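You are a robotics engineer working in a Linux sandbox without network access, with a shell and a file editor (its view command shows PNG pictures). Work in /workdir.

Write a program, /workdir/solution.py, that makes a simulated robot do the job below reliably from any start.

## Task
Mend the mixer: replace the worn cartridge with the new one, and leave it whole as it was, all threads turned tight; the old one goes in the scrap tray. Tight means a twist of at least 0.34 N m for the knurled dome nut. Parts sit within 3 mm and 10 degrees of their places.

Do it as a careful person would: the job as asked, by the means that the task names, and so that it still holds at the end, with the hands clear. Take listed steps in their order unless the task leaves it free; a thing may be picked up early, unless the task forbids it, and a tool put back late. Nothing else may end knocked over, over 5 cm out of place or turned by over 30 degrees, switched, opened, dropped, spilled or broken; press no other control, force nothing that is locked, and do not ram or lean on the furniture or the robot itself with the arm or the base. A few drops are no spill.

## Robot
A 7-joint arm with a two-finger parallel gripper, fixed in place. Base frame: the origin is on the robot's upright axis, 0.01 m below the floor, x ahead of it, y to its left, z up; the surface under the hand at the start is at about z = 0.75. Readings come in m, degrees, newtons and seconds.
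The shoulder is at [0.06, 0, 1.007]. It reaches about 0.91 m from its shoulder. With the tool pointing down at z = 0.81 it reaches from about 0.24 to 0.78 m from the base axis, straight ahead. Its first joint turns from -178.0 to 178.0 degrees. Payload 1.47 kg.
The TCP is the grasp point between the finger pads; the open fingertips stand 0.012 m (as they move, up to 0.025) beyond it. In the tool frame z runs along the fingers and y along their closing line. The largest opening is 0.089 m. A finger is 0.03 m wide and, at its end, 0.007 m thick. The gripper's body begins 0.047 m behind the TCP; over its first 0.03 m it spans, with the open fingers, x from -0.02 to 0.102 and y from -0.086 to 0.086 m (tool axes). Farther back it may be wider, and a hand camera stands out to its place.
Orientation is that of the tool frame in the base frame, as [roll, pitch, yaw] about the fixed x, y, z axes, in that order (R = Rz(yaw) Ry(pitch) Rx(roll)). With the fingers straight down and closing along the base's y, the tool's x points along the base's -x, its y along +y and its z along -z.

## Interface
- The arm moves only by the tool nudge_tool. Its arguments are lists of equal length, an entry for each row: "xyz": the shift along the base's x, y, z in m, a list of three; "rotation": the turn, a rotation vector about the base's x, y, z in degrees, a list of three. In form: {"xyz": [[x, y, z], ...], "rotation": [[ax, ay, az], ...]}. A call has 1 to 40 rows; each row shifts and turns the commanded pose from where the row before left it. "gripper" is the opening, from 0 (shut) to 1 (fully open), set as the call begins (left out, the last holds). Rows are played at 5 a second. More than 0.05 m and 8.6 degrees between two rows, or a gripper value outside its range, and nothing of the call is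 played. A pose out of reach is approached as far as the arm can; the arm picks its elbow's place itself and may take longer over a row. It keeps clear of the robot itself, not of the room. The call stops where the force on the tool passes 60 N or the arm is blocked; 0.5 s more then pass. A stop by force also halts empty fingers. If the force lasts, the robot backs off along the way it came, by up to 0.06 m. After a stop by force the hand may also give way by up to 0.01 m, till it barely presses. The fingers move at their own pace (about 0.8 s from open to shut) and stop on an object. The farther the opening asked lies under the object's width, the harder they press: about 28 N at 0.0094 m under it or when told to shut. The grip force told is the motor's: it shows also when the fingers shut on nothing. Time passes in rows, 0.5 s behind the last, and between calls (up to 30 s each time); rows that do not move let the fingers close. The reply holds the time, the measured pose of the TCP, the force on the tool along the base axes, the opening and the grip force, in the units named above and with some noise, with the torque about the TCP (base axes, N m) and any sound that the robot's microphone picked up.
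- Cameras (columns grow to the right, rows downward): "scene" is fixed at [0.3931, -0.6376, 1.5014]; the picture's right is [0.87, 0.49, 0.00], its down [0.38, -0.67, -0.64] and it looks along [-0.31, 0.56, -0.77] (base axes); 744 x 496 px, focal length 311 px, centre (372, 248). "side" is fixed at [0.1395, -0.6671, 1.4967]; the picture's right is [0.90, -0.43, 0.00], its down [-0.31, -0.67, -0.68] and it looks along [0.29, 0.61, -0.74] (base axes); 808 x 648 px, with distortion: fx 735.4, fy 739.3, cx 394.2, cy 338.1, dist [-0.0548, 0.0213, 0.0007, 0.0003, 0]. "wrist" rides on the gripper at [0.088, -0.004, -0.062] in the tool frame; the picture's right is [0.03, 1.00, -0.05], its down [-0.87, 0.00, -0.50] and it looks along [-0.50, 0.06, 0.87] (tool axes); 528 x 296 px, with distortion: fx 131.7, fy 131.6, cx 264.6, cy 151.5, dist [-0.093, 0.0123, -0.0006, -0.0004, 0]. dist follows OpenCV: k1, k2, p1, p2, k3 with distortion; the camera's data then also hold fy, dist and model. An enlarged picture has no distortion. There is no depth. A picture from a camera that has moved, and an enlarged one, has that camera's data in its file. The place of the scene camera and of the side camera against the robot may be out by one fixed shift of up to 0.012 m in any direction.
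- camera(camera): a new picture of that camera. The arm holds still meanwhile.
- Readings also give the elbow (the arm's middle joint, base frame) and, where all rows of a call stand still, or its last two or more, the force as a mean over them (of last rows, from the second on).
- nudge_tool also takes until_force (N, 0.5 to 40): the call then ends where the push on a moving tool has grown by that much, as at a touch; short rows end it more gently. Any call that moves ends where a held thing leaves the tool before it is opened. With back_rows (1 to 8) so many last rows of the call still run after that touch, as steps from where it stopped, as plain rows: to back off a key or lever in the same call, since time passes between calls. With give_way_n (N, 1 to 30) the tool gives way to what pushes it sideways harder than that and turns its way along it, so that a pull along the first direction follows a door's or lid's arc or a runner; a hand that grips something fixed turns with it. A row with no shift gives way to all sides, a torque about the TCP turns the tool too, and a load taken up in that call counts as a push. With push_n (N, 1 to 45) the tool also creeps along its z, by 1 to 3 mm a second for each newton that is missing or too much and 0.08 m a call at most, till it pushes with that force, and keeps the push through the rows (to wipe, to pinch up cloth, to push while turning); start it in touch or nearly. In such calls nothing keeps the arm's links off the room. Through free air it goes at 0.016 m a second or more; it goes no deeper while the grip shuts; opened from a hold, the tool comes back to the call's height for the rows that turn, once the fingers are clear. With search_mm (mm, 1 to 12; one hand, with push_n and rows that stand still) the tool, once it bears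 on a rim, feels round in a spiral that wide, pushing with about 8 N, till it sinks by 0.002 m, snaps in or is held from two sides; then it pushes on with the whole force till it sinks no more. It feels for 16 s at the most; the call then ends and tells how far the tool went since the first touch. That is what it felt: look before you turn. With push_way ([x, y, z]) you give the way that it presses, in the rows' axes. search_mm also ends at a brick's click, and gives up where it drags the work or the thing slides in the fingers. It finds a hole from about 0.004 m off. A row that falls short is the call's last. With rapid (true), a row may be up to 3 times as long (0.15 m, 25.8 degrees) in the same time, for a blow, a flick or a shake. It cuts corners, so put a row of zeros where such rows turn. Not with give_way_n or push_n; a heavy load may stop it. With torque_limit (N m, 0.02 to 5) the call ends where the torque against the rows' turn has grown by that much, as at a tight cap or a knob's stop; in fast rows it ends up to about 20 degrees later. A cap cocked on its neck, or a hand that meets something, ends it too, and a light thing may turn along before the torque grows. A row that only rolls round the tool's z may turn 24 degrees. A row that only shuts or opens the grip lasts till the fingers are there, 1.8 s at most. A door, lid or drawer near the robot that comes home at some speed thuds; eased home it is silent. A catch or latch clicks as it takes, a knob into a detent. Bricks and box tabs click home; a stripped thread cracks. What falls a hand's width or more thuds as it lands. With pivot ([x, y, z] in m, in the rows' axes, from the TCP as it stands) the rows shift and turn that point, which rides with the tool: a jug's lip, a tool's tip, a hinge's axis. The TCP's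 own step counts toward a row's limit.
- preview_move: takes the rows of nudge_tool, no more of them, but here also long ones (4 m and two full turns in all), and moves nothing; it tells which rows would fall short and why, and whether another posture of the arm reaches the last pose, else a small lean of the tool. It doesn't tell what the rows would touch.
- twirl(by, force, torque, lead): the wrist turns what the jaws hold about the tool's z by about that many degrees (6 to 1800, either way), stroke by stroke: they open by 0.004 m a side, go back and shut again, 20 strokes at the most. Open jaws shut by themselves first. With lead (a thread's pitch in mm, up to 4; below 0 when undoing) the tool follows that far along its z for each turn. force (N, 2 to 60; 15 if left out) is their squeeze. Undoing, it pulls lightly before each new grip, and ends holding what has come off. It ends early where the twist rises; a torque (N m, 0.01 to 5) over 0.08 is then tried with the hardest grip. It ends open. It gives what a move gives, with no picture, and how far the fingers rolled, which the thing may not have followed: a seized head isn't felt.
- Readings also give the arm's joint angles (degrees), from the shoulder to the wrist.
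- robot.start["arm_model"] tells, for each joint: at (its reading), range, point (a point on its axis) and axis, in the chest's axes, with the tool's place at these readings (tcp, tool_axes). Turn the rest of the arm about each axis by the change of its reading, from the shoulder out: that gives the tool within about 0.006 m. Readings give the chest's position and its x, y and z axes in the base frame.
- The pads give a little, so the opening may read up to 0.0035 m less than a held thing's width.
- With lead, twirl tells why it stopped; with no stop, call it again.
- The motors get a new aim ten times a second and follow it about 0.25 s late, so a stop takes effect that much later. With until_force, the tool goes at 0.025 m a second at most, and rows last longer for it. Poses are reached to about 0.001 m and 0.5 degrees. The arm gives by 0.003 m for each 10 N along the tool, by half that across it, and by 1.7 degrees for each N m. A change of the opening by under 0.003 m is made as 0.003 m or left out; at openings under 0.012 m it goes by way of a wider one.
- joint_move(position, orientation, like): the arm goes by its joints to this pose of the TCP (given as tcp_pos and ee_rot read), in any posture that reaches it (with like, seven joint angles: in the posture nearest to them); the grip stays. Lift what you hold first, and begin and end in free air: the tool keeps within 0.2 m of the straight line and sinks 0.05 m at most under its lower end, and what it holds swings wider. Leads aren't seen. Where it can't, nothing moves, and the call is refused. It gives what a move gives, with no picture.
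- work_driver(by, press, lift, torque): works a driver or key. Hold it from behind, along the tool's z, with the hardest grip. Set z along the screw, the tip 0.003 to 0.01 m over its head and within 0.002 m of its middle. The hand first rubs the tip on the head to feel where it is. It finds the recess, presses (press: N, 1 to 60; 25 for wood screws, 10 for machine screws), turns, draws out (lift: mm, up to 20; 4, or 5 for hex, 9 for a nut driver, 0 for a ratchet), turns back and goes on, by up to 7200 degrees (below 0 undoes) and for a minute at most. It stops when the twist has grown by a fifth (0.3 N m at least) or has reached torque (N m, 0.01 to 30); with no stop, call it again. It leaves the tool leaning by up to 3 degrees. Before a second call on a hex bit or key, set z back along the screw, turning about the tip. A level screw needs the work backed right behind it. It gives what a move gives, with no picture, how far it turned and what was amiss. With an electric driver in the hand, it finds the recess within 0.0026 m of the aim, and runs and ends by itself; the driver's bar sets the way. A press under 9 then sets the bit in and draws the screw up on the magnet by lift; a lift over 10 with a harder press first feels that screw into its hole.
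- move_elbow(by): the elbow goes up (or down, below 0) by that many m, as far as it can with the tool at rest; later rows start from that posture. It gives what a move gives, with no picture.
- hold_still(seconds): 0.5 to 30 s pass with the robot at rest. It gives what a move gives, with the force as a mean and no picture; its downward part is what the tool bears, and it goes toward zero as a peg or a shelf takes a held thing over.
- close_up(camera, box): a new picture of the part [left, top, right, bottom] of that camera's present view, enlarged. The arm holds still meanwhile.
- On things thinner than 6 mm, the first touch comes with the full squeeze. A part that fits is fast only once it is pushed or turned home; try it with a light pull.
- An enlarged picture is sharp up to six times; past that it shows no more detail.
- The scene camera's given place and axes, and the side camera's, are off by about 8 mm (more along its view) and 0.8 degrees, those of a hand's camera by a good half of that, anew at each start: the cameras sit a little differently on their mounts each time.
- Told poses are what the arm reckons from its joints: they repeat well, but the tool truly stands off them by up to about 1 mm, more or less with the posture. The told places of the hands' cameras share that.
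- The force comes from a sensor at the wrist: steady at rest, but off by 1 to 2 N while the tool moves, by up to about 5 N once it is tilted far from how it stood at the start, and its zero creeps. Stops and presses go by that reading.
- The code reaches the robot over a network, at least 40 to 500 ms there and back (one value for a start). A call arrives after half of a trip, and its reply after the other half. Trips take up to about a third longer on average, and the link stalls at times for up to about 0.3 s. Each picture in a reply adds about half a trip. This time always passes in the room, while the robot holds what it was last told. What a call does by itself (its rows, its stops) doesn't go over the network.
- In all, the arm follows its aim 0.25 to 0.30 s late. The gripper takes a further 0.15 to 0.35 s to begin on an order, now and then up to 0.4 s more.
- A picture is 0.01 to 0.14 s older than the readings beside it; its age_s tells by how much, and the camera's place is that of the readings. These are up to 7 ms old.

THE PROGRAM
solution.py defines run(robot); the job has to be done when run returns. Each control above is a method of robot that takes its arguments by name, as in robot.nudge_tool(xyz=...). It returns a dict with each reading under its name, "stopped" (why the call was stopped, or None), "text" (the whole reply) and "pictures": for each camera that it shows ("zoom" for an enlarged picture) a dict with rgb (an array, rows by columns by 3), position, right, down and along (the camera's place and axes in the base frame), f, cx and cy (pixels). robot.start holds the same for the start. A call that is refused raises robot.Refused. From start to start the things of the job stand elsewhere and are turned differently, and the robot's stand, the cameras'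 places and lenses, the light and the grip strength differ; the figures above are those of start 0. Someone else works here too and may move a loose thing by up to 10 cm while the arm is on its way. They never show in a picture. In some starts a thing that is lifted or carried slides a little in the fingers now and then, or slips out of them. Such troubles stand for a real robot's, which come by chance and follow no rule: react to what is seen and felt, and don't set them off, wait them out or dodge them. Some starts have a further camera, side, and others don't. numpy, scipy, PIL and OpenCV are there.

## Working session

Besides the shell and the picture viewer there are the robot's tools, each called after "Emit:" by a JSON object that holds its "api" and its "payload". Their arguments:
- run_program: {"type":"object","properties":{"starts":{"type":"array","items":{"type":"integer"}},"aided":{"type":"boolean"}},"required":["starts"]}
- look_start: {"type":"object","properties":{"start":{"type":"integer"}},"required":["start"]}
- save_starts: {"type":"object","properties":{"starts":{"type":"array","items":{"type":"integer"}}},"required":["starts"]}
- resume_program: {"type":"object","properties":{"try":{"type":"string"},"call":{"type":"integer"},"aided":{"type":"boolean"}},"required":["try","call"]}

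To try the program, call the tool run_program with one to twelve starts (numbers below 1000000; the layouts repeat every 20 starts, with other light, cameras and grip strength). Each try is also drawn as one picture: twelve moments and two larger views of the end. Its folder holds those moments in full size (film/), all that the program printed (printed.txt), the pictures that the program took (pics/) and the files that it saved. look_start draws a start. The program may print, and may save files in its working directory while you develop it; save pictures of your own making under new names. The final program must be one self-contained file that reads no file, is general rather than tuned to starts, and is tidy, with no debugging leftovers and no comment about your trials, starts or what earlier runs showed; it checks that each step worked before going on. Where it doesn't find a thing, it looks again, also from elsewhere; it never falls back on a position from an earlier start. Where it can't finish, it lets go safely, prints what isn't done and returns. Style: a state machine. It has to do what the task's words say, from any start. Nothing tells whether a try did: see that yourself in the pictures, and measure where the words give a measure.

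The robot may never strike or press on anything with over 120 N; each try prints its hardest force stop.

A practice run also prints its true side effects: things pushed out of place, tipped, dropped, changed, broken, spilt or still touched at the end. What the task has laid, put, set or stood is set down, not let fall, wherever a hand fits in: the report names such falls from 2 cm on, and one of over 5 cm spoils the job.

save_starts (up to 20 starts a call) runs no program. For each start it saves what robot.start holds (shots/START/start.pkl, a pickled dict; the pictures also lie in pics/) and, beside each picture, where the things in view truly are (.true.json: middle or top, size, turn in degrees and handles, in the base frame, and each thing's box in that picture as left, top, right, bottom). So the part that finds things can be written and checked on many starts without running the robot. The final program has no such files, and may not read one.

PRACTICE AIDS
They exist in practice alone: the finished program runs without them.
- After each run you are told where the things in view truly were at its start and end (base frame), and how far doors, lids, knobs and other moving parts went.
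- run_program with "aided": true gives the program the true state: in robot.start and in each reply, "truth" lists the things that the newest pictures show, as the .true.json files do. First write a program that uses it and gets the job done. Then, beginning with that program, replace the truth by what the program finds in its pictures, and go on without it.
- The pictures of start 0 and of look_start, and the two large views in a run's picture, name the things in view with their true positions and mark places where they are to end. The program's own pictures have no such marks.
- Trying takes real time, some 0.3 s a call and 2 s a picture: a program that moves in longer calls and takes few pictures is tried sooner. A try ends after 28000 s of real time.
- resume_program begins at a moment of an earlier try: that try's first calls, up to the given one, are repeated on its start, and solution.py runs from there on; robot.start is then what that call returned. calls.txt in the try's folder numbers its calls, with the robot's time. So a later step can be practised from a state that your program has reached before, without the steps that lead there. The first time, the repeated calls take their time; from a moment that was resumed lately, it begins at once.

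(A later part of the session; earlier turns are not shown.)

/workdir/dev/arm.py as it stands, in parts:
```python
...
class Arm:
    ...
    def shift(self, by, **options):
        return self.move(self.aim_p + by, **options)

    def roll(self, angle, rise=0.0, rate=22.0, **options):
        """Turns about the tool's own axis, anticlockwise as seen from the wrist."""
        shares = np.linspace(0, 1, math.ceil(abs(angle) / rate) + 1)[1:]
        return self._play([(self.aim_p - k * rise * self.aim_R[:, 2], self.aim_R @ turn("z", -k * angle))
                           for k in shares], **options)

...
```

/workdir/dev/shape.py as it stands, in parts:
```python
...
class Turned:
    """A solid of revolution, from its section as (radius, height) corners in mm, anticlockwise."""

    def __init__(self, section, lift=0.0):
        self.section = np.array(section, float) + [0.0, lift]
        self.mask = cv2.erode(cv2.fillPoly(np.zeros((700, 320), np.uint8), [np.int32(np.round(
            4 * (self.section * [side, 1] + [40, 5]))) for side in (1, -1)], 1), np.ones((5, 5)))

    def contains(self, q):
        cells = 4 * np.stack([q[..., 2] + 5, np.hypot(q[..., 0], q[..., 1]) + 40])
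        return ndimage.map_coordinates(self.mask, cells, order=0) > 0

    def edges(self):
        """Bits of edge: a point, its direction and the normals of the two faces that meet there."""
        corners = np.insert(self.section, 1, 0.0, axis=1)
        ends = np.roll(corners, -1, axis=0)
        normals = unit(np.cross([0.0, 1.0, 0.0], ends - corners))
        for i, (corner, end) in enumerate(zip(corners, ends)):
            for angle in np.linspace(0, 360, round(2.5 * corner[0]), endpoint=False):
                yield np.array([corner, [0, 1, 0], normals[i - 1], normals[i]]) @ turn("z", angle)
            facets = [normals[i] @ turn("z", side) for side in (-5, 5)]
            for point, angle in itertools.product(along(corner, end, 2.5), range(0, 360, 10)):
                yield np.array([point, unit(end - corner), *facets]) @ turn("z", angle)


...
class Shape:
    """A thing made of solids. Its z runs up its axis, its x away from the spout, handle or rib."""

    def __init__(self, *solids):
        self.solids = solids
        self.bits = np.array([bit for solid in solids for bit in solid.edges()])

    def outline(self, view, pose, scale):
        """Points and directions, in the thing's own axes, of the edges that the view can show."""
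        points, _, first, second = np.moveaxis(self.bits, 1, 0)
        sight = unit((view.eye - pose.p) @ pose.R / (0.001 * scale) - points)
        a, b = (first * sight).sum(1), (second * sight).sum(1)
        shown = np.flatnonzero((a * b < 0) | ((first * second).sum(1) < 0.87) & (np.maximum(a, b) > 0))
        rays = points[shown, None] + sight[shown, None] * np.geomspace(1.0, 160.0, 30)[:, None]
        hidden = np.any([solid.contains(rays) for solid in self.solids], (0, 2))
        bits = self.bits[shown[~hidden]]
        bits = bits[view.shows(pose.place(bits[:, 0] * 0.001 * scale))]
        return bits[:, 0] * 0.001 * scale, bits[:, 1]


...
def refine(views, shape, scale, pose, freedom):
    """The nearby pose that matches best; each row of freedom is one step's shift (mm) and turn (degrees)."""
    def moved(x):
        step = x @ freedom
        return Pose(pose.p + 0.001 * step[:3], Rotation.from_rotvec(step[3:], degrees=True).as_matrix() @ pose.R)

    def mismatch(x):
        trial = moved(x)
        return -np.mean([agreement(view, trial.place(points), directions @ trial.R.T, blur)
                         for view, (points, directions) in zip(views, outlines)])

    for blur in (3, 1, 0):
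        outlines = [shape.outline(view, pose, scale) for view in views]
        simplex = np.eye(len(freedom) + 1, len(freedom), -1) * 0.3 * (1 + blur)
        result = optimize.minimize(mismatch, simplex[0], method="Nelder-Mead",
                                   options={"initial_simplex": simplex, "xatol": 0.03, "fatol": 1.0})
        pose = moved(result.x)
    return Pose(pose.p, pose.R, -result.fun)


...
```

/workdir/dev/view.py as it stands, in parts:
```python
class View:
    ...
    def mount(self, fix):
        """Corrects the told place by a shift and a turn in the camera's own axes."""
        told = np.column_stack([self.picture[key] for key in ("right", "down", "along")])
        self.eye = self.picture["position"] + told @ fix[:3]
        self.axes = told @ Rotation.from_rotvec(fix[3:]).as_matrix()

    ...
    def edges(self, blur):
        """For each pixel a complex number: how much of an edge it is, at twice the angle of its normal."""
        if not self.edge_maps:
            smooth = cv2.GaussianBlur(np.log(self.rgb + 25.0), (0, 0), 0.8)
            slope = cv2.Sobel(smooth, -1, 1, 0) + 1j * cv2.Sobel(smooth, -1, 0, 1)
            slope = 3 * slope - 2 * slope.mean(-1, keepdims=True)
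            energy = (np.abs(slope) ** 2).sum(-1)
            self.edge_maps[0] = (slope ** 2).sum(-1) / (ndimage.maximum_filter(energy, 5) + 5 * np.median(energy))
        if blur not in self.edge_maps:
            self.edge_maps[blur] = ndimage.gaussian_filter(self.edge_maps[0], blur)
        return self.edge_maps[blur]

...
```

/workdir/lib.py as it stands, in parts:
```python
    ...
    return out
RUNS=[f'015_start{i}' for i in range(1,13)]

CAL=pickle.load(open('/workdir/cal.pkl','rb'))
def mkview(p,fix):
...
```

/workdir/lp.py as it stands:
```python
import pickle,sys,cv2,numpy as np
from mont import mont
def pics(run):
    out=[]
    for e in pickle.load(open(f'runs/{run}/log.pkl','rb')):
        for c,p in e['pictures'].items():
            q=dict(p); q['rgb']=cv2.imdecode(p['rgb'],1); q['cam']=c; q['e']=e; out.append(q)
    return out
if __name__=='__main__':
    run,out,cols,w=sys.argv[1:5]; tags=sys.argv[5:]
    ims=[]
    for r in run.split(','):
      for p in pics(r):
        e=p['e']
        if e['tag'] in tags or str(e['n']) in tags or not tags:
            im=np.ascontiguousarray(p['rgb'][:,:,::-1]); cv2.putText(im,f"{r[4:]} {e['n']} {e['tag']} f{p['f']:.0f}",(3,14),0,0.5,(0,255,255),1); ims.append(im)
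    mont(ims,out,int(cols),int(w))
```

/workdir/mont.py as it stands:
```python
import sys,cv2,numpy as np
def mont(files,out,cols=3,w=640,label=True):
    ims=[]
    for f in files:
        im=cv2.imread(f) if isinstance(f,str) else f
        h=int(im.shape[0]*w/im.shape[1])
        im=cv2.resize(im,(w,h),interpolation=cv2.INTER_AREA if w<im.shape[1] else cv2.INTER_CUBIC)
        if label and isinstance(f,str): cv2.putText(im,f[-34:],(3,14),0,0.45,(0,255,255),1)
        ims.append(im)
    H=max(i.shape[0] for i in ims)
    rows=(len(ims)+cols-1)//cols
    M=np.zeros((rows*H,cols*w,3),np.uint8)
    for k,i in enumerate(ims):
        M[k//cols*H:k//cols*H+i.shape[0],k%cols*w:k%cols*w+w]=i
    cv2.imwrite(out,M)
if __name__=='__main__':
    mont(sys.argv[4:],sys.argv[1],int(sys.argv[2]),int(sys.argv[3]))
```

View /workdir/v/a.png

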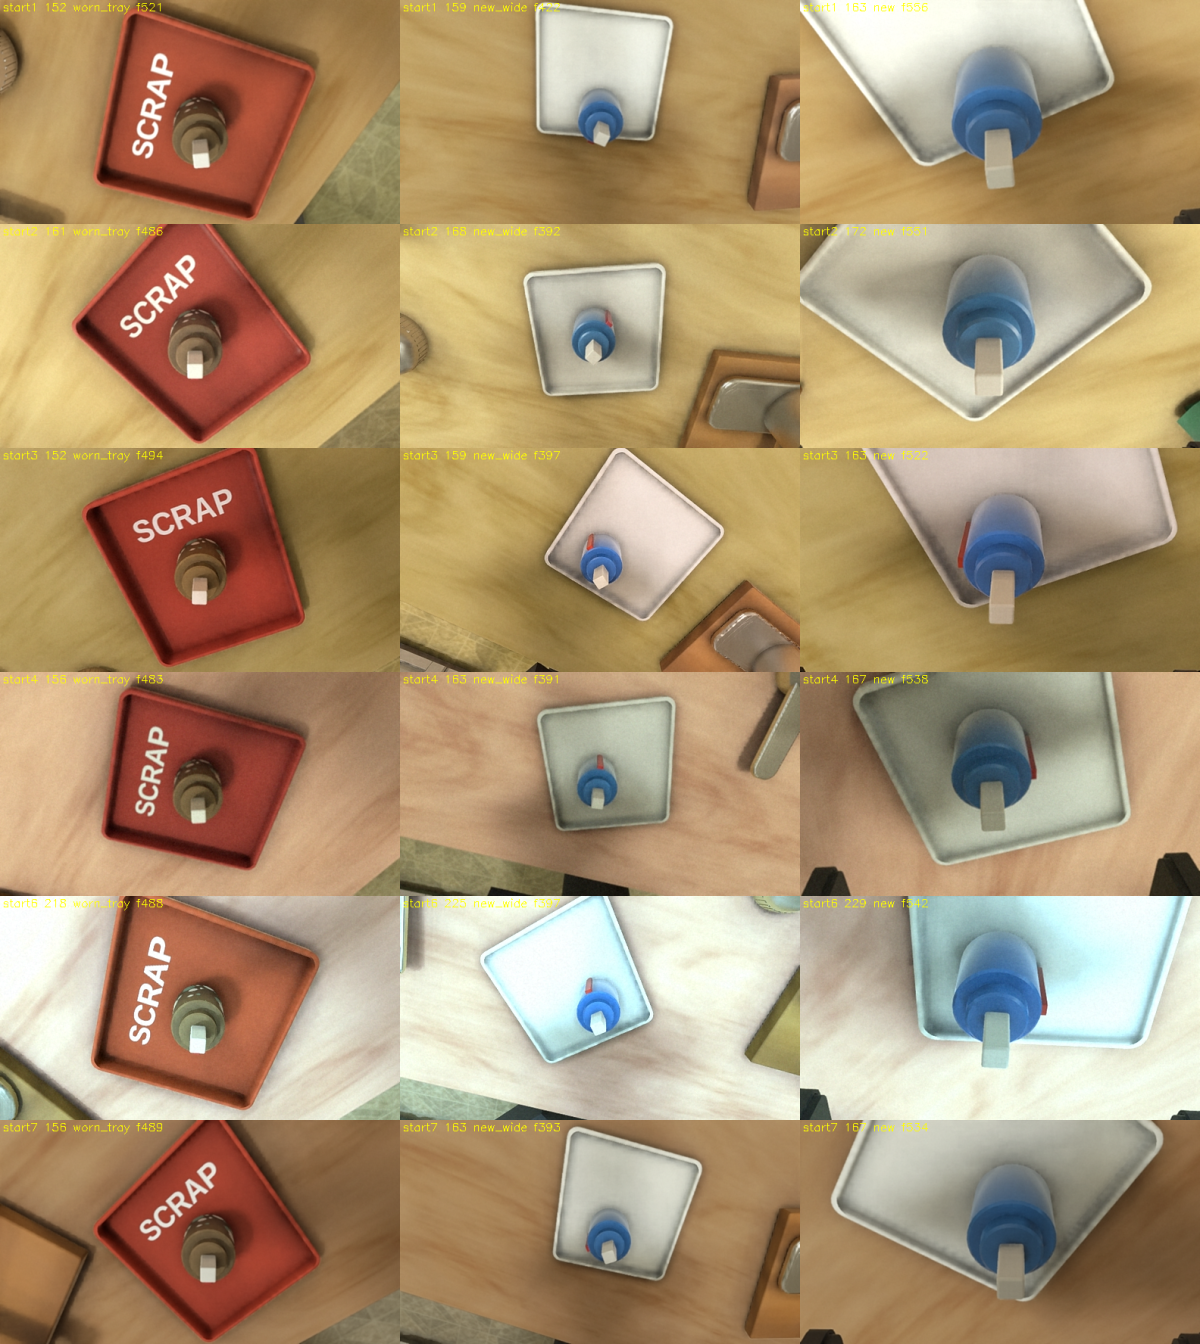

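```bash
cd /workdir && mkdir -p src && cat > src/1_base.py <<'E'
"""Mends a mixer tap: lever and nut off, worn cartridge to the scrap tray, new one in, nut and lever back on."""

import itertools
import math
from collections import Counter
from dataclasses import dataclass

import cv2
import numpy as np
from scipy import ndimage, optimize
from scipy.spatial import ConvexHull
from scipy.spatial.transform import Rotation

UP = np.array([0.0, 0.0, 1.0])
SHOULDER = np.array([0.06, 0.0, 1.007])
ARM_LENGTH = 0.71
HAND_LENGTH = 0.247
FULL_GAP = 0.0888
WRIST_RANGE = 135.0
TABLE_HEIGHT = 0.745

DOT_SPACING = 0.008
CAP_TOP = 0.1472
STEM_TOP = 0.1369
KNURL_TOP = 0.1067

GOOD_MATCH = 0.25
LEVEL = np.eye(6)[[0, 1, 5]]
FREE = np.diag([1.0, 1.0, 1.0, 2.0, 2.0, 2.0])


class Setback(Exception):
    """A step did not work, and may be tried again."""


def require(condition, complaint):
    if not condition:
        raise Setback(complaint)


def wrap(angle):
    return (angle + 180.0) % 360.0 - 180.0


def turn(axes, *angles):
    return Rotation.from_euler(axes, angles if len(axes) > 1 else angles[0], degrees=True).as_matrix()


def twist(vector):
    return Rotation.from_rotvec(vector, degrees=True).as_matrix()


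def unit(vectors):
    return vectors / (np.linalg.norm(vectors, axis=-1, keepdims=True) + 1e-12)


def bearing(vector):
    return math.degrees(math.atan2(vector[1], vector[0]))


def towards(heading):
    return turn("z", heading)[:, 0]


def apart(a, b):
    """The level distance between points."""
    return np.linalg.norm((a - b)[..., :2], axis=-1)


def azimuth(point):
    return bearing(point - SHOULDER)


def at_height(point, z):
    return np.array([point[0], point[1], z])


def polar(angle, radius, z):
    return at_height(SHOULDER, z) + radius * towards(angle)


def square(half, cell):
    """A level grid of shifts."""
    steps = np.arange(-half, half + cell / 2, cell)
    return np.stack(np.meshgrid(steps, steps, [0.0], indexing="ij"), -1)[:, :, 0]


def fingers_down(heading, pitch=0.0, roll=0.0):
    """Tool axes with the fingers down and the camera's side towards the heading."""
    return turn("z", heading) @ np.diag([1.0, -1.0, -1.0]) @ turn("yx", pitch, roll)


def tip_length(gap):
    """How far the fingertips stand beyond the TCP at this opening."""
    return float(np.interp(gap, [0.0, 0.02, 0.034, 0.05, 0.07, FULL_GAP],
                           [0.0244, 0.0246, 0.0240, 0.0223, 0.0181, 0.0117]))


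@dataclass
class Pose:
    """A place and axes; for a thing that was seen, also how well its outline matched."""
    p: np.ndarray
    R: np.ndarray
    match: float = 0.0

    def place(self, points):
        return self.p + points @ self.R.T

    def own(self, points):
        return (points - self.p) @ self.R

    def shifted(self, by):
        return Pose(self.p + by, self.R)

    def inverse(self):
        return Pose(-self.p @ self.R, self.R.T)

    def __matmul__(self, other):
        return Pose(self.place(other.p), self.R @ other.R)

    @property
    def heading(self):
        return bearing(self.R[:, 0])
E
cat > src/3_view.py <<'E'


class View:
    """A picture of the hand's camera, the place that it was taken from and the things that screen it."""

    def __init__(self, picture, fix, hand, gap, screens=()):
        self.picture, self.hand, self.gap, self.screens = picture, hand, gap, screens
        self.edge_maps = {}
        self.rgb = picture["rgb"].astype(np.float32)
        self.size = np.array(self.rgb.shape[1::-1])
        self.f = picture["f"]
        self.mount(fix)

    def mount(self, fix):
        """Corrects the told place by a shift and a turn in the camera's own axes."""
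        told = np.column_stack([self.picture[key] for key in ("right", "down", "along")])
        self.eye = Pose(np.array(self.picture["position"]), told) @ Pose(fix[:3], twist(np.degrees(fix[3:])))

    def project(self, points):
        q = self.eye.own(points)
        q = q[..., :2] / np.maximum(q[..., 2:], 1e-3)
        if self.picture.get("dist") is not None:
            r2 = np.minimum((q ** 2).sum(-1, keepdims=True), 4.0)
            q = q * (1 + r2 * (self.picture["dist"][0] + r2 * self.picture["dist"][1]))
        return self.f * q + [self.picture["cx"], self.picture["cy"]]

    def shows(self, points):
        """Which points lie in the picture and are not behind the hand or a screen."""
        pixels = self.project(points)
        inside = ((pixels > 2) & (pixels < self.size - 3)).all(-1)
        rays = self.eye.p + unit(points - self.eye.p)[..., None, :] * np.linspace(0.06, 0.15, 24)[:, None]
        x, y, z = np.moveaxis(self.hand.own(rays), -1, 0)
        out, back = np.abs(y) - self.gap / 2, tip_length(self.gap) + 0.001 - z
        hand = (np.abs(x) < 0.017) & ((back > 0) & (out > -0.001) & (out < 0.01 + 0.4 * back) | (z < -0.025))
        nearer = np.linspace(0.06, 0.15, 24) < np.linalg.norm(points - self.eye.p, axis=-1, keepdims=True)
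        for shape, pose in self.screens:
            inside &= ~shape.hides(pose.own(self.eye.p), pose.own(points))
        return inside & ~(hand & nearer).any(-1)

    def edges(self, blur):
        """For each pixel a complex number: how much of an edge it is, at twice the angle of its normal."""
        if not self.edge_maps:
            smooth = cv2.GaussianBlur(np.log(self.rgb + 25.0), (0, 0), 0.8)
            slope = cv2.Sobel(smooth, -1, 1, 0) + 1j * cv2.Sobel(smooth, -1, 0, 1)
            slope = 3 * slope - 2 * slope.mean(-1, keepdims=True)
            energy = (np.abs(slope) ** 2).sum(-1)
            floor = 5 * np.median(energy) + 1e-4
            self.edge_maps[0] = (slope ** 2).sum(-1) / (ndimage.maximum_filter(energy, 5) + floor)
        if blur not in self.edge_maps:
            self.edge_maps[blur] = ndimage.gaussian_filter(self.edge_maps[0], blur)
        return self.edge_maps[blur]

    def colours(self, places, cell):
        """The logarithm of the colour seen at each place of a grid."""
        blur = 0.4 * cell * self.f / abs(self.eye.p[2] - places[0, 0, 2])
        smooth = np.log(cv2.GaussianBlur(self.rgb, (0, 0), blur) + 12.0)
        return cv2.remap(smooth, self.project(places).astype(np.float32), None, cv2.INTER_LINEAR,
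                         borderValue=(np.nan,) * 3)


class Camera:
    """The hand's camera."""

    def __init__(self, robot, arm):
        self.robot, self.arm = robot, arm
        self.fix = np.zeros(6)
        self.whole = self.wide()

    def wide(self):
        return View(self.robot.camera(camera="wrist")["pictures"]["wrist"], self.fix, self.arm.hand, self.arm.gap)

    def close(self, point, radius, screens=()):
        around = point + radius * np.vstack([np.eye(3), -np.eye(3)])
        pixels = self.whole.project(self.whole.hand.place(self.arm.hand.own(around)))
        low = np.clip(pixels.min(0), 0, self.whole.size - 30)
        high = np.clip(pixels.max(0), low + 30, self.whole.size)
        reply = self.robot.close_up(camera="wrist", box=[int(v) for v in (*low, *high)])
        return View(reply["pictures"]["zoom"], self.fix, self.arm.hand, self.arm.gap, screens)


def redness(colours):
    return colours[..., 0] - colours[..., 1]


def blueness(colours):
    return colours[..., 2] - colours[..., 0]


def find_dots(view, middle, half, cell):
    """The red and the blue dot of the lever's cap as seen on the level plane through a point, or None."""
    places = middle + square(half, cell)
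    colours = view.colours(places, cell)
    tints, spots = (redness(colours), blueness(colours)), []
    for tint in tints:
        ring = [ndimage.shift(tint, DOT_SPACING * 0.55 / cell * towards(a)[:2], order=1, cval=np.nan)
                for a in range(0, 360, 45)]
        spots.append(np.nan_to_num(cv2.GaussianBlur(tint - np.max(ring, 0), (0, 0), 0.0006 / cell)))
    peaks = [map(tuple, np.argwhere((spot == ndimage.maximum_filter(spot, round(0.006 / cell))) & (spot > 0.22)))
             for spot in spots]
    pairs = [(red, blue) for red, blue in itertools.product(*peaks)
             if 0.7 < apart(places[red], places[blue]) / DOT_SPACING < 1.45]
    if not pairs:
        return None
    dots = []
    for peak, tint in zip(max(pairs, key=lambda pair: min(spots[0][pair[0]], spots[1][pair[1]])), tints):
        near = apart(places, places[peak]) < 0.5 * DOT_SPACING
        weight = np.clip((tint[near] - tint[peak]) / (tint[peak] - np.nanpercentile(tint[near], 30)) + 0.7, 0, 0.4)
        dots.append(np.average(places[near], 0, np.nan_to_num(weight)))
    return np.array(dots)


def triangulate(views, pixels, guess):
    """The camera's fix and the dots' places that make all their sightings agree, and the misfit left."""
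    def misfit(x):
        errors, dots = [x[:3] / 0.005, x[3:6] / 0.008], x[6:].reshape(2, 3)
        for view, seen in zip(views, pixels):
            view.mount(x[:6])
            errors.append((view.project(dots) - seen).ravel() / view.f * np.linalg.norm(view.eye.p - dots[0]) / 0.0002)
        return np.concatenate(errors)

    result = optimize.least_squares(misfit, np.r_[np.zeros(6), guess.ravel()], x_scale=0.001)
    return result.x[:6], result.x[6:].reshape(2, 3), 0.0002 * np.abs(result.fun[6:]).max()
E
cat > src/4_shape.py <<'E'


def along(a, b, spacing):
    count = max(1, round(np.linalg.norm(b - a) / spacing))
    return a + (b - a) * ((np.arange(count) + 0.5) / count)[:, None]


class Turned:
    """A solid of revolution, from its section as (radius, height) corners in mm, anticlockwise."""

    def __init__(self, section, lift=0.0):
        self.section = np.array(section, float) + [0.0, lift]
        halves = [np.int32(np.round(4 * (self.section * [side, 1] + [40, 5]))) for side in (1, -1)]
        self.mask = cv2.erode(cv2.fillPoly(np.zeros((700, 320), np.uint8), halves, 1), np.ones((5, 5)))

    def contains(self, q):
        cells = 4 * np.stack([q[..., 2] + 5, np.hypot(q[..., 0], q[..., 1]) + 40])
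        return ndimage.map_coordinates(self.mask, cells, order=0) > 0

    def edges(self):
        """Bits of edge: a point, its direction and the normals of the two faces that meet there."""
        corners = np.insert(self.section, 1, 0.0, axis=1)
        ends = np.roll(corners, -1, axis=0)
        normals = unit(np.cross([0.0, 1.0, 0.0], ends - corners))
        for i, (corner, end) in enumerate(zip(corners, ends)):
            for angle in np.linspace(0, 360, round(2.5 * corner[0]), endpoint=False):
                yield np.array([corner, [0, 1, 0], normals[i - 1], normals[i]]) @ turn("z", angle)
            facets = [normals[i] @ turn("z", side) for side in (-5, 5)]
            for point, angle in itertools.product(along(corner, end, 2.5), range(0, 360, 10)):
                yield np.array([point, unit(end - corner), *facets]) @ turn("z", angle)


class Block:
    """A convex solid round some boxes, each given by its x, y and z values in mm."""

    def __init__(self, *boxes, lift=0.0, spacing=2.5):
        self.hull = ConvexHull([corner + lift * UP for box in boxes for corner in itertools.product(*box)])
        self.faces = np.unique(self.hull.equations.round(6), axis=0)
        self.spacing = spacing

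    def contains(self, q):
        return (q @ self.faces[:, :3].T + self.faces[:, 3] < -0.5).all(-1)

    def edges(self):
        hull = self.hull
        for i, others in enumerate(hull.neighbors):
            for j in others[others > i]:
                normals = hull.equations[[i, j], :3]
                if normals[0] @ normals[1] < 0.9999:
                    a, b = hull.points[np.intersect1d(hull.simplices[i], hull.simplices[j])]
                    for point in along(a, b, self.spacing):
                        yield np.array([point, unit(b - a), *normals])


def body_solids():
    return [Block(((-90.7, 44.7), (-85.5, 85.5), (0, 16.5)), spacing=6),
            Block(((-28.5, 28.5), (-77.7, 77.7), (16.5, 26.7)), spacing=6),
            Turned([(0, 26.7), (27, 26.7), (27, 84.3), (20.3, 84.3), (20.3, 92), (18.2, 92), (18.2, 67), (0, 67)])]


def cartridge_solids(lift=0.0):
    return [Turned([(0, 0), (17.5, 0), (17.5, 36.3), (12, 36.3), (12, 45), (0, 45)], lift),
            Block(((-4.5, 4.5), (-4.5, 4.5), (45, 67.2)), lift=lift, spacing=1.5),
            Block(((-19.9, -17.5), (-2.5, 2.5), (2, 33)), lift=lift)]


def nut_solids(lift=0.0):
    return [Turned([(21.5, 0), (26, 0), (26, 21), (25.2, 25.5), (23.4, 29), (21.5, 30.8), (18, 32), (12.5, 32),
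                    (12.5, 22), (21.5, 22)], lift)]


def lever_solids(lift=0.0):
    return [Turned([(0, 0), (21, 0), (21, 21), (16, 28.3), (0, 28.3)], lift),
            Block(([-14], (-12, 12), (18.1, 23.6)), ([-82], (-10, 10), (28.3, 33.8)),
                  ([-85], (-4.8, 4.8), (28.7, 34.2)), lift=lift)]


class Shape:
    """A thing made of solids. Its z runs up its axis, its x away from the spout, handle or rib."""

    def __init__(self, solids, scale):
        self.solids, self.mm = solids, 0.001 * scale
        bits = np.array([bit for solid in solids for bit in solid.edges()])
        self.points, self.directions, self.normals = bits[:, 0] * self.mm, bits[:, 1], bits[:, 2:]
        self.sharp = self.normals.prod(1).sum(1) < 0.87
        self.middle = (self.points.min(0) + self.points.max(0)) / 2
        self.radius = np.linalg.norm(self.points - self.middle, axis=1).max()

    def hides(self, eye, points):
        steps = np.geomspace(1.0, 160.0, 30)[:, None]
        rays = points[..., None, :] / self.mm + unit(eye - points)[..., None, :] * steps
        return np.any([solid.contains(rays) for solid in self.solids], (0, -1))

    def outline(self, eye):
        """Which bits of edge can be seen from a point in the thing's own axes."""
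        facing = (self.normals * (eye - self.points)[:, None]).sum(-1) > 0
        shown = np.flatnonzero(facing.any(1) & (self.sharp | ~facing.all(1)))
        return shown[~self.hides(eye, self.points[shown])]

    def resting(self, place, R):
        """Its pose with these axes, its middle over a place and its lowest point at that height."""
        return Pose(place - at_height(R @ self.middle, (self.points @ R[2]).min()), R)

    def agreement(self, view, pose, bits, blur, shifts=np.zeros(3)):
        """How well the picture's edges run along these bits of edge, from -1 to 1, for each shift."""
        points = pose.place(self.points[bits])
        step = (view.project(points + 0.001 * self.directions[bits] @ pose.R.T) - view.project(points)) @ [1, 1j]
        pixels = view.project(points + shifts[..., None, :])
        found = ndimage.map_coordinates(view.edges(blur), np.moveaxis(pixels[..., ::-1], -1, 0), order=1)
        return -(found * np.exp(-2j * np.angle(step))).real.sum(-1) / (len(bits) + 20)

    def scan(self, view, guesses, shifts, cell):
        """Each guess with the shift that makes it match best; the best first."""
        found, shifts = [], shifts.reshape(-1, 3)
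        for guess in guesses:
            bits = self.outline(guess.own(view.eye.p))
            blur = math.ceil(0.5 * cell * view.f / np.linalg.norm(view.eye.p - guesses[0].p))
            match = self.agreement(view, guess, bits[np.linspace(0, len(bits) - 1, 140, dtype=int)], blur, shifts)
            found.append(Pose(guess.p + shifts[match.argmax()], guess.R, match.max()))
        return sorted(found, key=lambda pose: -pose.match)

    def refine(self, views, pose, freedom):
        """The nearby pose that matches best; each row of freedom is one step's shift (mm) and turn (degrees)."""
        def moved(x):
            R = twist(x @ freedom[:, 3:]) @ pose.R
            return Pose(pose.place(self.middle) + 0.001 * x @ freedom[:, :3] - R @ self.middle, R)

        def matches(trial):
            return [self.agreement(view, trial, bits, blur) for view, bits in zip(views, outlines)]

        for blur in (3, 1, 0):
            outlines = [self.outline(pose.own(view.eye.p)) for view in views]
            outlines = [bits[view.shows(pose.place(self.points[bits]))] for view, bits in zip(views, outlines)]
            simplex = np.eye(len(freedom) + 1, len(freedom), -1) * 0.3 * (1 + blur)
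            pose = moved(optimize.minimize(lambda x: -np.mean(matches(moved(x))), simplex[0], method="Nelder-Mead",
                                           options={"initial_simplex": simplex, "xatol": 0.03, "fatol": 1.0}).x)
        return Pose(pose.p, pose.R, min(matches(pose)))
E
cat > lib2.py <<'E'
import glob,pickle,os,time,sys
for f in sorted(glob.glob('/workdir/src/*.py')): exec(compile(open(f).read(),f,'exec'))
from lp import pics
from mont import mont
np.set_printoptions(suppress=True,linewidth=200,precision=2)
def truths(run):
    T={}; out={}
    for e in pickle.load(open(f'runs/{run}/log.pkl','rb')):
        for t in e.get('truth') or []: T[t['name']]=dict(t,n=e['n'])
        out[e['n']]=dict(T)
    return out
RUNS=[f'015_start{i}' for i in range(1,13)]
CAL=pickle.load(open('/workdir/cal.pkl','rb'))
def frame(run):
    C=CAL[run]; s=np.linalg.norm(C['dots'][0]-C['dots'][1])/.008; h=C['h']; c=C['dots'].mean(0)-turn('z',h)@[.002*s,0,.1472*s]
    return C['fix'],s,c,h
def mkview(p,fix=None):
    x=p['e']['extra']; return View(p,x['fix'] if fix is None else fix,Pose(x['p'],x['R']),x['gap'])
def draw(v,shape,pose,text='',k=1):
    im=cv2.resize(np.ascontiguousarray(v.picture['rgb'][:,:,::-1]),None,fx=k,fy=k,interpolation=cv2.INTER_CUBIC)
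    pts=pose.place(shape.points[shape.outline(pose.own(v.eye.p))]); pts=pts[v.shows(pts)]
    for q in v.project(pts): cv2.circle(im,tuple(int(round(((a+.5)*k-.5)*8)) for a in q),5,(255,0,255),-1,cv2.LINE_AA,3)
    cv2.putText(im,text,(3,18),0,.6,(0,255,255),2); return im
E
cat > t_map.py <<'E'
from lib2 import *
ims=[]
for r in RUNS:
    fix,s,c,h=frame(r); V=[mkview(p,fix) for p in pics(r) if p['e']['tag']=='survey']
    places=c+square(.5,.003); C=[]
    for v in V:
        col=v.colours(places,.003); col[~v.shows(places)]=np.nan; C.append(col)
    m=np.nanmedian(C,0); im=np.nan_to_num(np.exp(m)-12).clip(0,255).astype(np.uint8)[::-1,::-1,::-1]
    ims.append(np.ascontiguousarray(im))
mont(ims,'v/a.png',4,334)
E
python3 t_map.py 2>&1 | tail -3
```

```text
/workdir/t_map.py:8: RuntimeWarning: All-NaN slice encountered
  m=np.nanmedian(C,0); im=np.nan_to_num(np.exp(m)-12).clip(0,255).astype(np.uint8)[::-1,::-1,::-1]
```

View /workdir/v/a.png

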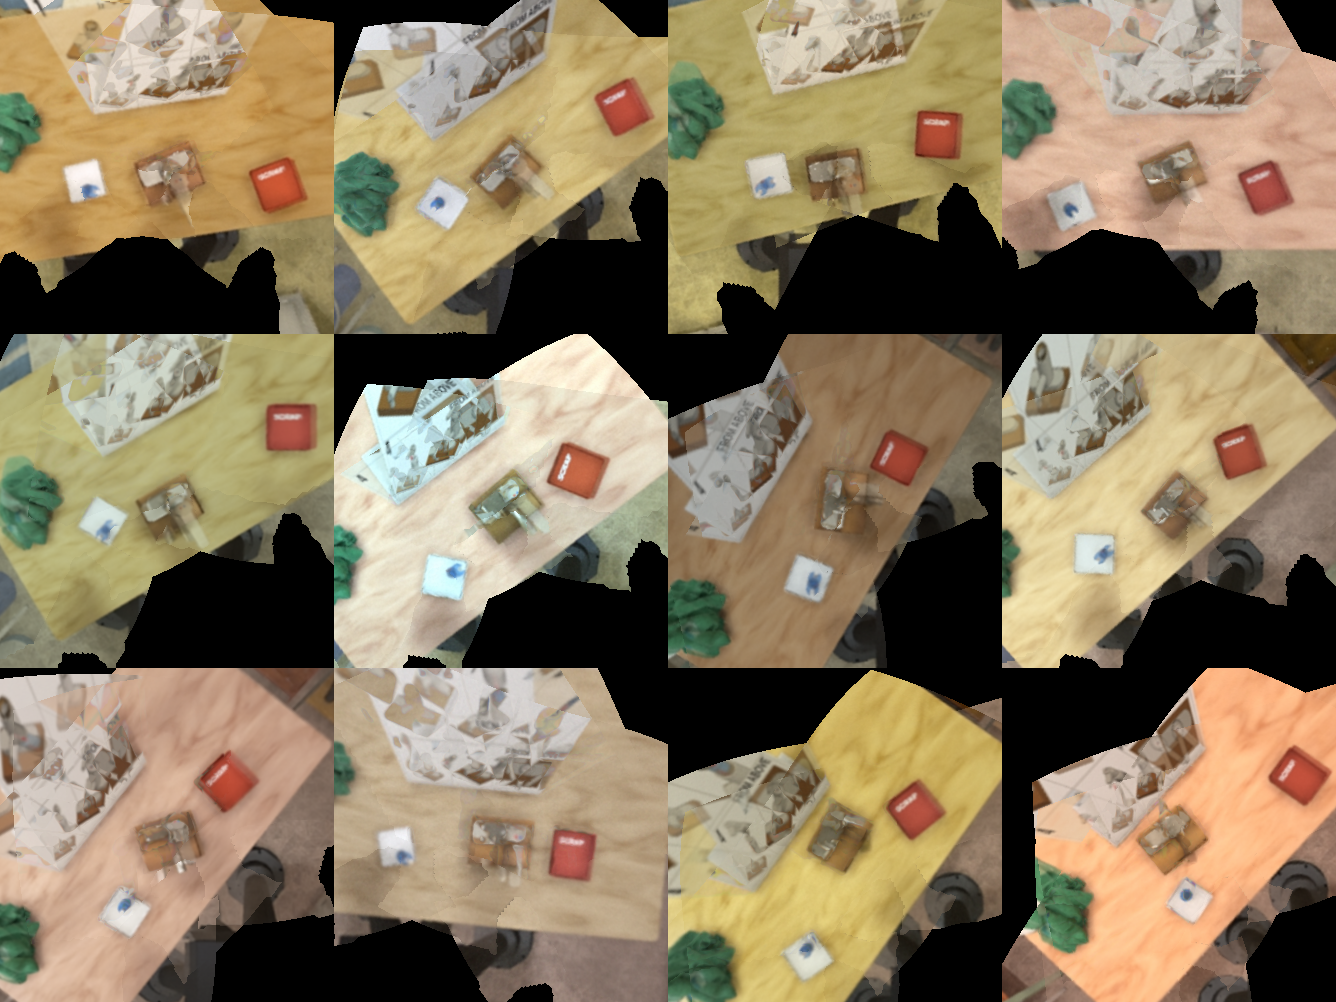

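```bash
cd /workdir && cat > src/5_table.py <<'E'


class Table:
    """A plan of the table from wide views: where it is bare, where tall things stand, where a colour shows."""

    CELL = 0.003

    def __init__(self, views, middle):
        self.z = middle[2]
        self.places = middle + square(0.66, self.CELL)
        self.plans = np.array([view.colours(self.places, self.CELL) for view in views])
        self.plans[~np.array([view.shows(self.places) for view in views])] = np.nan
        near = apart(self.places, middle) < 0.3
        self.plans -= np.nanmedian(self.plans[:, near], (0, 1))
        light = self.plans.mean(-1)
        hue = self.plans - light[..., None]
        slope = np.linalg.norm(np.gradient(self.plans + 2 * hue, axis=(1, 2)), axis=(0, -1))
        plain = (np.linalg.norm(hue, axis=-1) < 0.13) & (np.abs(light + 0.1) < 0.4)
        plain &= slope < 4.5 * np.nanmedian(slope[:, near])
        self.bare = np.any([self._bulk(mask, 0.02) for mask in plain], 0)
        self.room = self._depth(self.bare)
        tall = self._bulk(~self.bare, 0.08) & (apart(self.places, SHOULDER) > 0.5) & (apart(self.places, middle) > 0.13)
        tops = self.places + np.minimum(1.5 * self._depth(tall), 0.27)[..., None] * UP
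        self.obstacles = tops[::3, ::3][tall[::3, ::3]]

    def _depth(self, mask):
        return ndimage.distance_transform_edt(mask) * self.CELL

    def _bulk(self, mask, radius):
        """The parts of a mask that a disc of this radius fits into."""
        return self._depth(self._depth(mask) < radius) <= radius

    def spots(self, tint, size):
        """Places within reach where all views show a patch of a tint and a size, the clearest first."""
        shown = np.nan_to_num(np.fmin.reduce(tint(self.plans)))
        inner, outer = (ndimage.gaussian_filter(shown, share * size / self.CELL) for share in (0.3, 0.8))
        clear = (inner - outer) * (np.abs(apart(self.places, SHOULDER) - 0.52) < 0.26)
        peaks = clear == ndimage.maximum_filter(clear, 30)
        return self.places[peaks][np.argsort(-clear[peaks])]
E
cat > t_map.py <<'E'
from lib2 import *
ims=[]
for r in RUNS:
    fix,s,c,h=frame(r); V=[mkview(p,fix) for p in pics(r) if p['e']['tag']=='survey']; T=truths(r)[10]
    t0=time.time(); t=Table(V,c); b=t.spots(blueness,.03); rd=t.spots(redness,.11)
    print(r,round(time.time()-t0,1),apart(b[:3],np.array(T['new cartridge']['centre']))*1000,apart(rd[:3],np.array(T['fct scrap']['top']))*1000)
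    m=np.nanmean(t.plans,0); im=np.nan_to_num(128+150*m).clip(0,255).astype(np.uint8)
    im[t.bare]=(im[t.bare]*.5+[0,90,0]).astype(np.uint8); im[t.room>.07]=(0,220,0)
    im=np.ascontiguousarray(im[::-1,::-1,::-1])
    for o in t.obstacles:
        if o[2]-t.z>.05: i,j=((c-o)[:2]/.003+220).round().astype(int); im[i,j]=(0,0,255)
    ims.append(im)
mont(ims,'v/a.png',4,400)
E
python3 t_map.py 2>&1 | grep -v -i "warn\|nanmean"
```

```text
015_start1 0.9 [568.51   4.36 403.47] [ 20.27 989.41 859.35]
015_start2 0.8 [554.92 622.4  418.63] [ 15.19 921.32 706.19]
015_start3 0.7 [560.04 448.63 589.23] [ 15.43 639.94 882.92]
015_start4 0.8 [  4.64 586.8  493.52] [ 16.19 683.47 797.91]
015_start5 0.7 [655.07 433.95 504.15] [ 10.71 718.31 944.44]
015_start6 0.7 [474.87   5.28 507.79] [ 14.07 687.44 696.66]
015_start7 0.7 [457.2  383.17 443.2 ] [ 15.64 790.71 656.51]
015_start8 0.7 [514.07 357.29 433.25] [ 11.66 973.52 713.5 ]
015_start9 0.7 [483.82 326.96 274.31] [ 18.87 698.27 913.53]
015_start10 0.6 [504.29   9.43 474.94] [ 32.64 871.96 701.05]
015_start11 0.8 [387.09 504.09 477.49] [  9.43 679.52 881.37]
015_start12 0.6 [489.48 310.47 213.73] [ 17.9  707.76 664.66]
```

View /workdir/v/a.png

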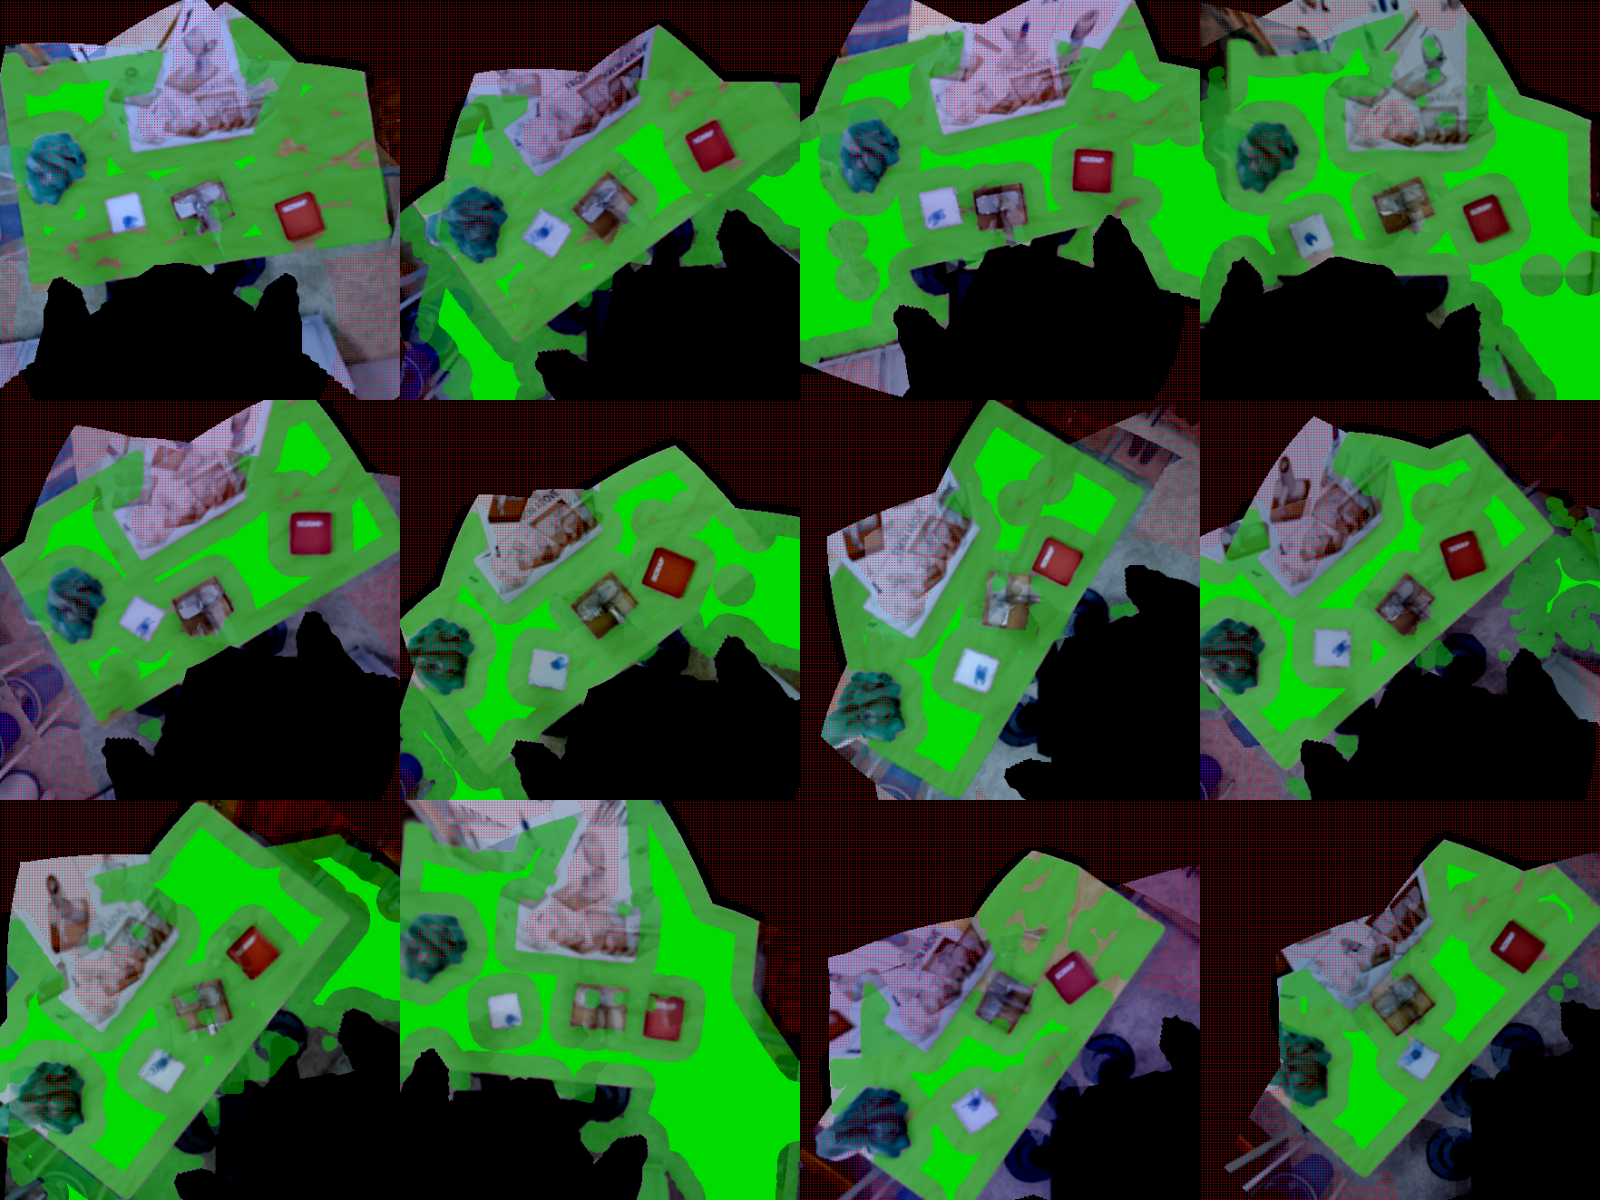

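```bash
cd /workdir && python3 - <<'E'
import re
s=open('src/5_table.py').read()
a=s.index('        light = self.plans.mean(-1)'); b=s.index('        self.bare =')
s=s[:a]+'''        usual = self.plans[near & (np.linalg.norm(self.plans, axis=-1) < 0.25)]
        for _ in range(3):
            whiten = np.linalg.cholesky(np.linalg.inv(np.cov(usual.T) + 0.06 ** 2 + np.eye(3) * 0.012 ** 2))
            usual = usual[np.linalg.norm(usual @ whiten, axis=-1) < 2.5]
        plain = np.linalg.norm(self.plans @ whiten, axis=-1) < 6.0
'''+s[b:]
open('src/5_table.py','w').write(s)
s=open('src/3_view.py').read()
s=s.replace("return colours[..., 2] - colours[..., 0]","return colours[..., 2] - colours[..., :2].max(-1)")
open('src/3_view.py','w').write(s)
E
python3 t_map.py 2>&1 | grep -v -i "warn\|nanmean"
```

```text
015_start1 0.9 [568.51 403.47 527.02] [ 20.27 989.41 859.35]
015_start2 0.7 [622.4  554.92 418.63] [ 15.19 921.32 706.19]
015_start3 0.8 [560.04 448.63 589.23] [ 15.43 639.94 882.92]
015_start4 0.7 [580.39   4.64 493.52] [ 16.19 683.47 797.91]
015_start5 0.7 [655.07 433.95 504.15] [ 10.71 718.31 944.44]
015_start6 0.8 [474.87 507.79 381.42] [ 14.07 687.44 696.66]
015_start7 0.7 [461.29 383.17 446.18] [ 15.64 790.71 656.51]
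015_start8 0.8 [514.07 357.29 433.25] [ 11.66 973.52 713.5 ]
015_start9 0.7 [483.82 384.29 457.56] [ 18.87 698.27 913.53]
015_start10 0.7 [504.29 474.94 255.47] [ 32.64 871.96 701.05]
015_start11 0.7 [504.09 387.09 477.49] [  9.43 679.52 881.37]
015_start12 0.7 [489.48 213.73 307.66] [ 17.9  707.76 664.66]
```

View /workdir/v/a.png

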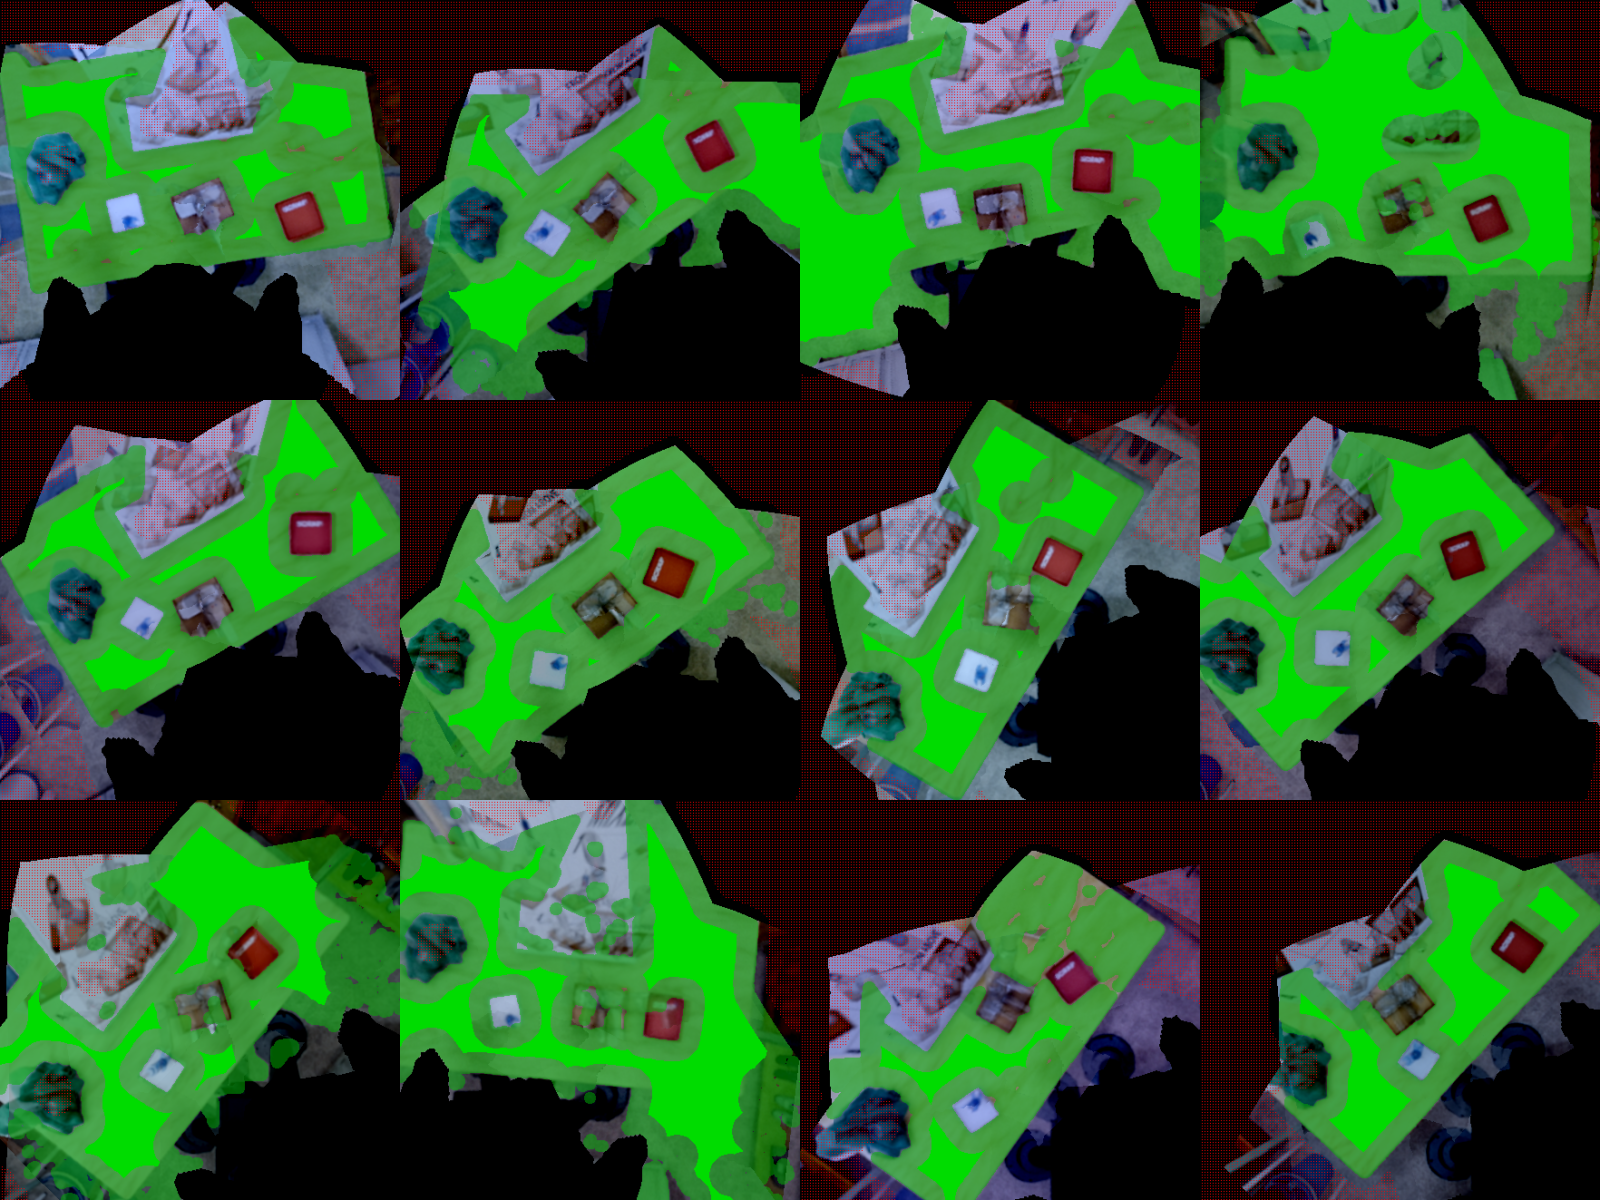

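```bash
cd /workdir && cat > t_map2.py <<'E'
from lib2 import *
ims=[]
for r in [RUNS[i] for i in (0,3,5,8,9,10)]:
    fix,s,c,h=frame(r); V=[mkview(p,fix) for p in pics(r) if p['e']['tag']=='survey']
    pl=c+square(.45,.003); v=V[1]; P=np.exp(v.colours(pl,.003)); P[~v.shows(pl)]=np.nan
    P=np.log(P+80); P-=np.nanmedian(P[apart(pl,c)<.3],0)
    light=P.mean(-1); hue=P-light[...,None]
    sl=np.sqrt((np.array(np.gradient(P+2*hue,axis=(0,1)))**2).sum((0,-1)))
    for a in (np.linalg.norm(hue,axis=-1)/.2,sl/.12):
        ims.append(cv2.applyColorMap(np.nan_to_num(a*255).clip(0,255).astype(np.uint8)[::-1,::-1].copy(),cv2.COLORMAP_JET))
mont(ims,'v/a.png',4,300)
E
python3 t_map2.py
```

```text
(no output)
```

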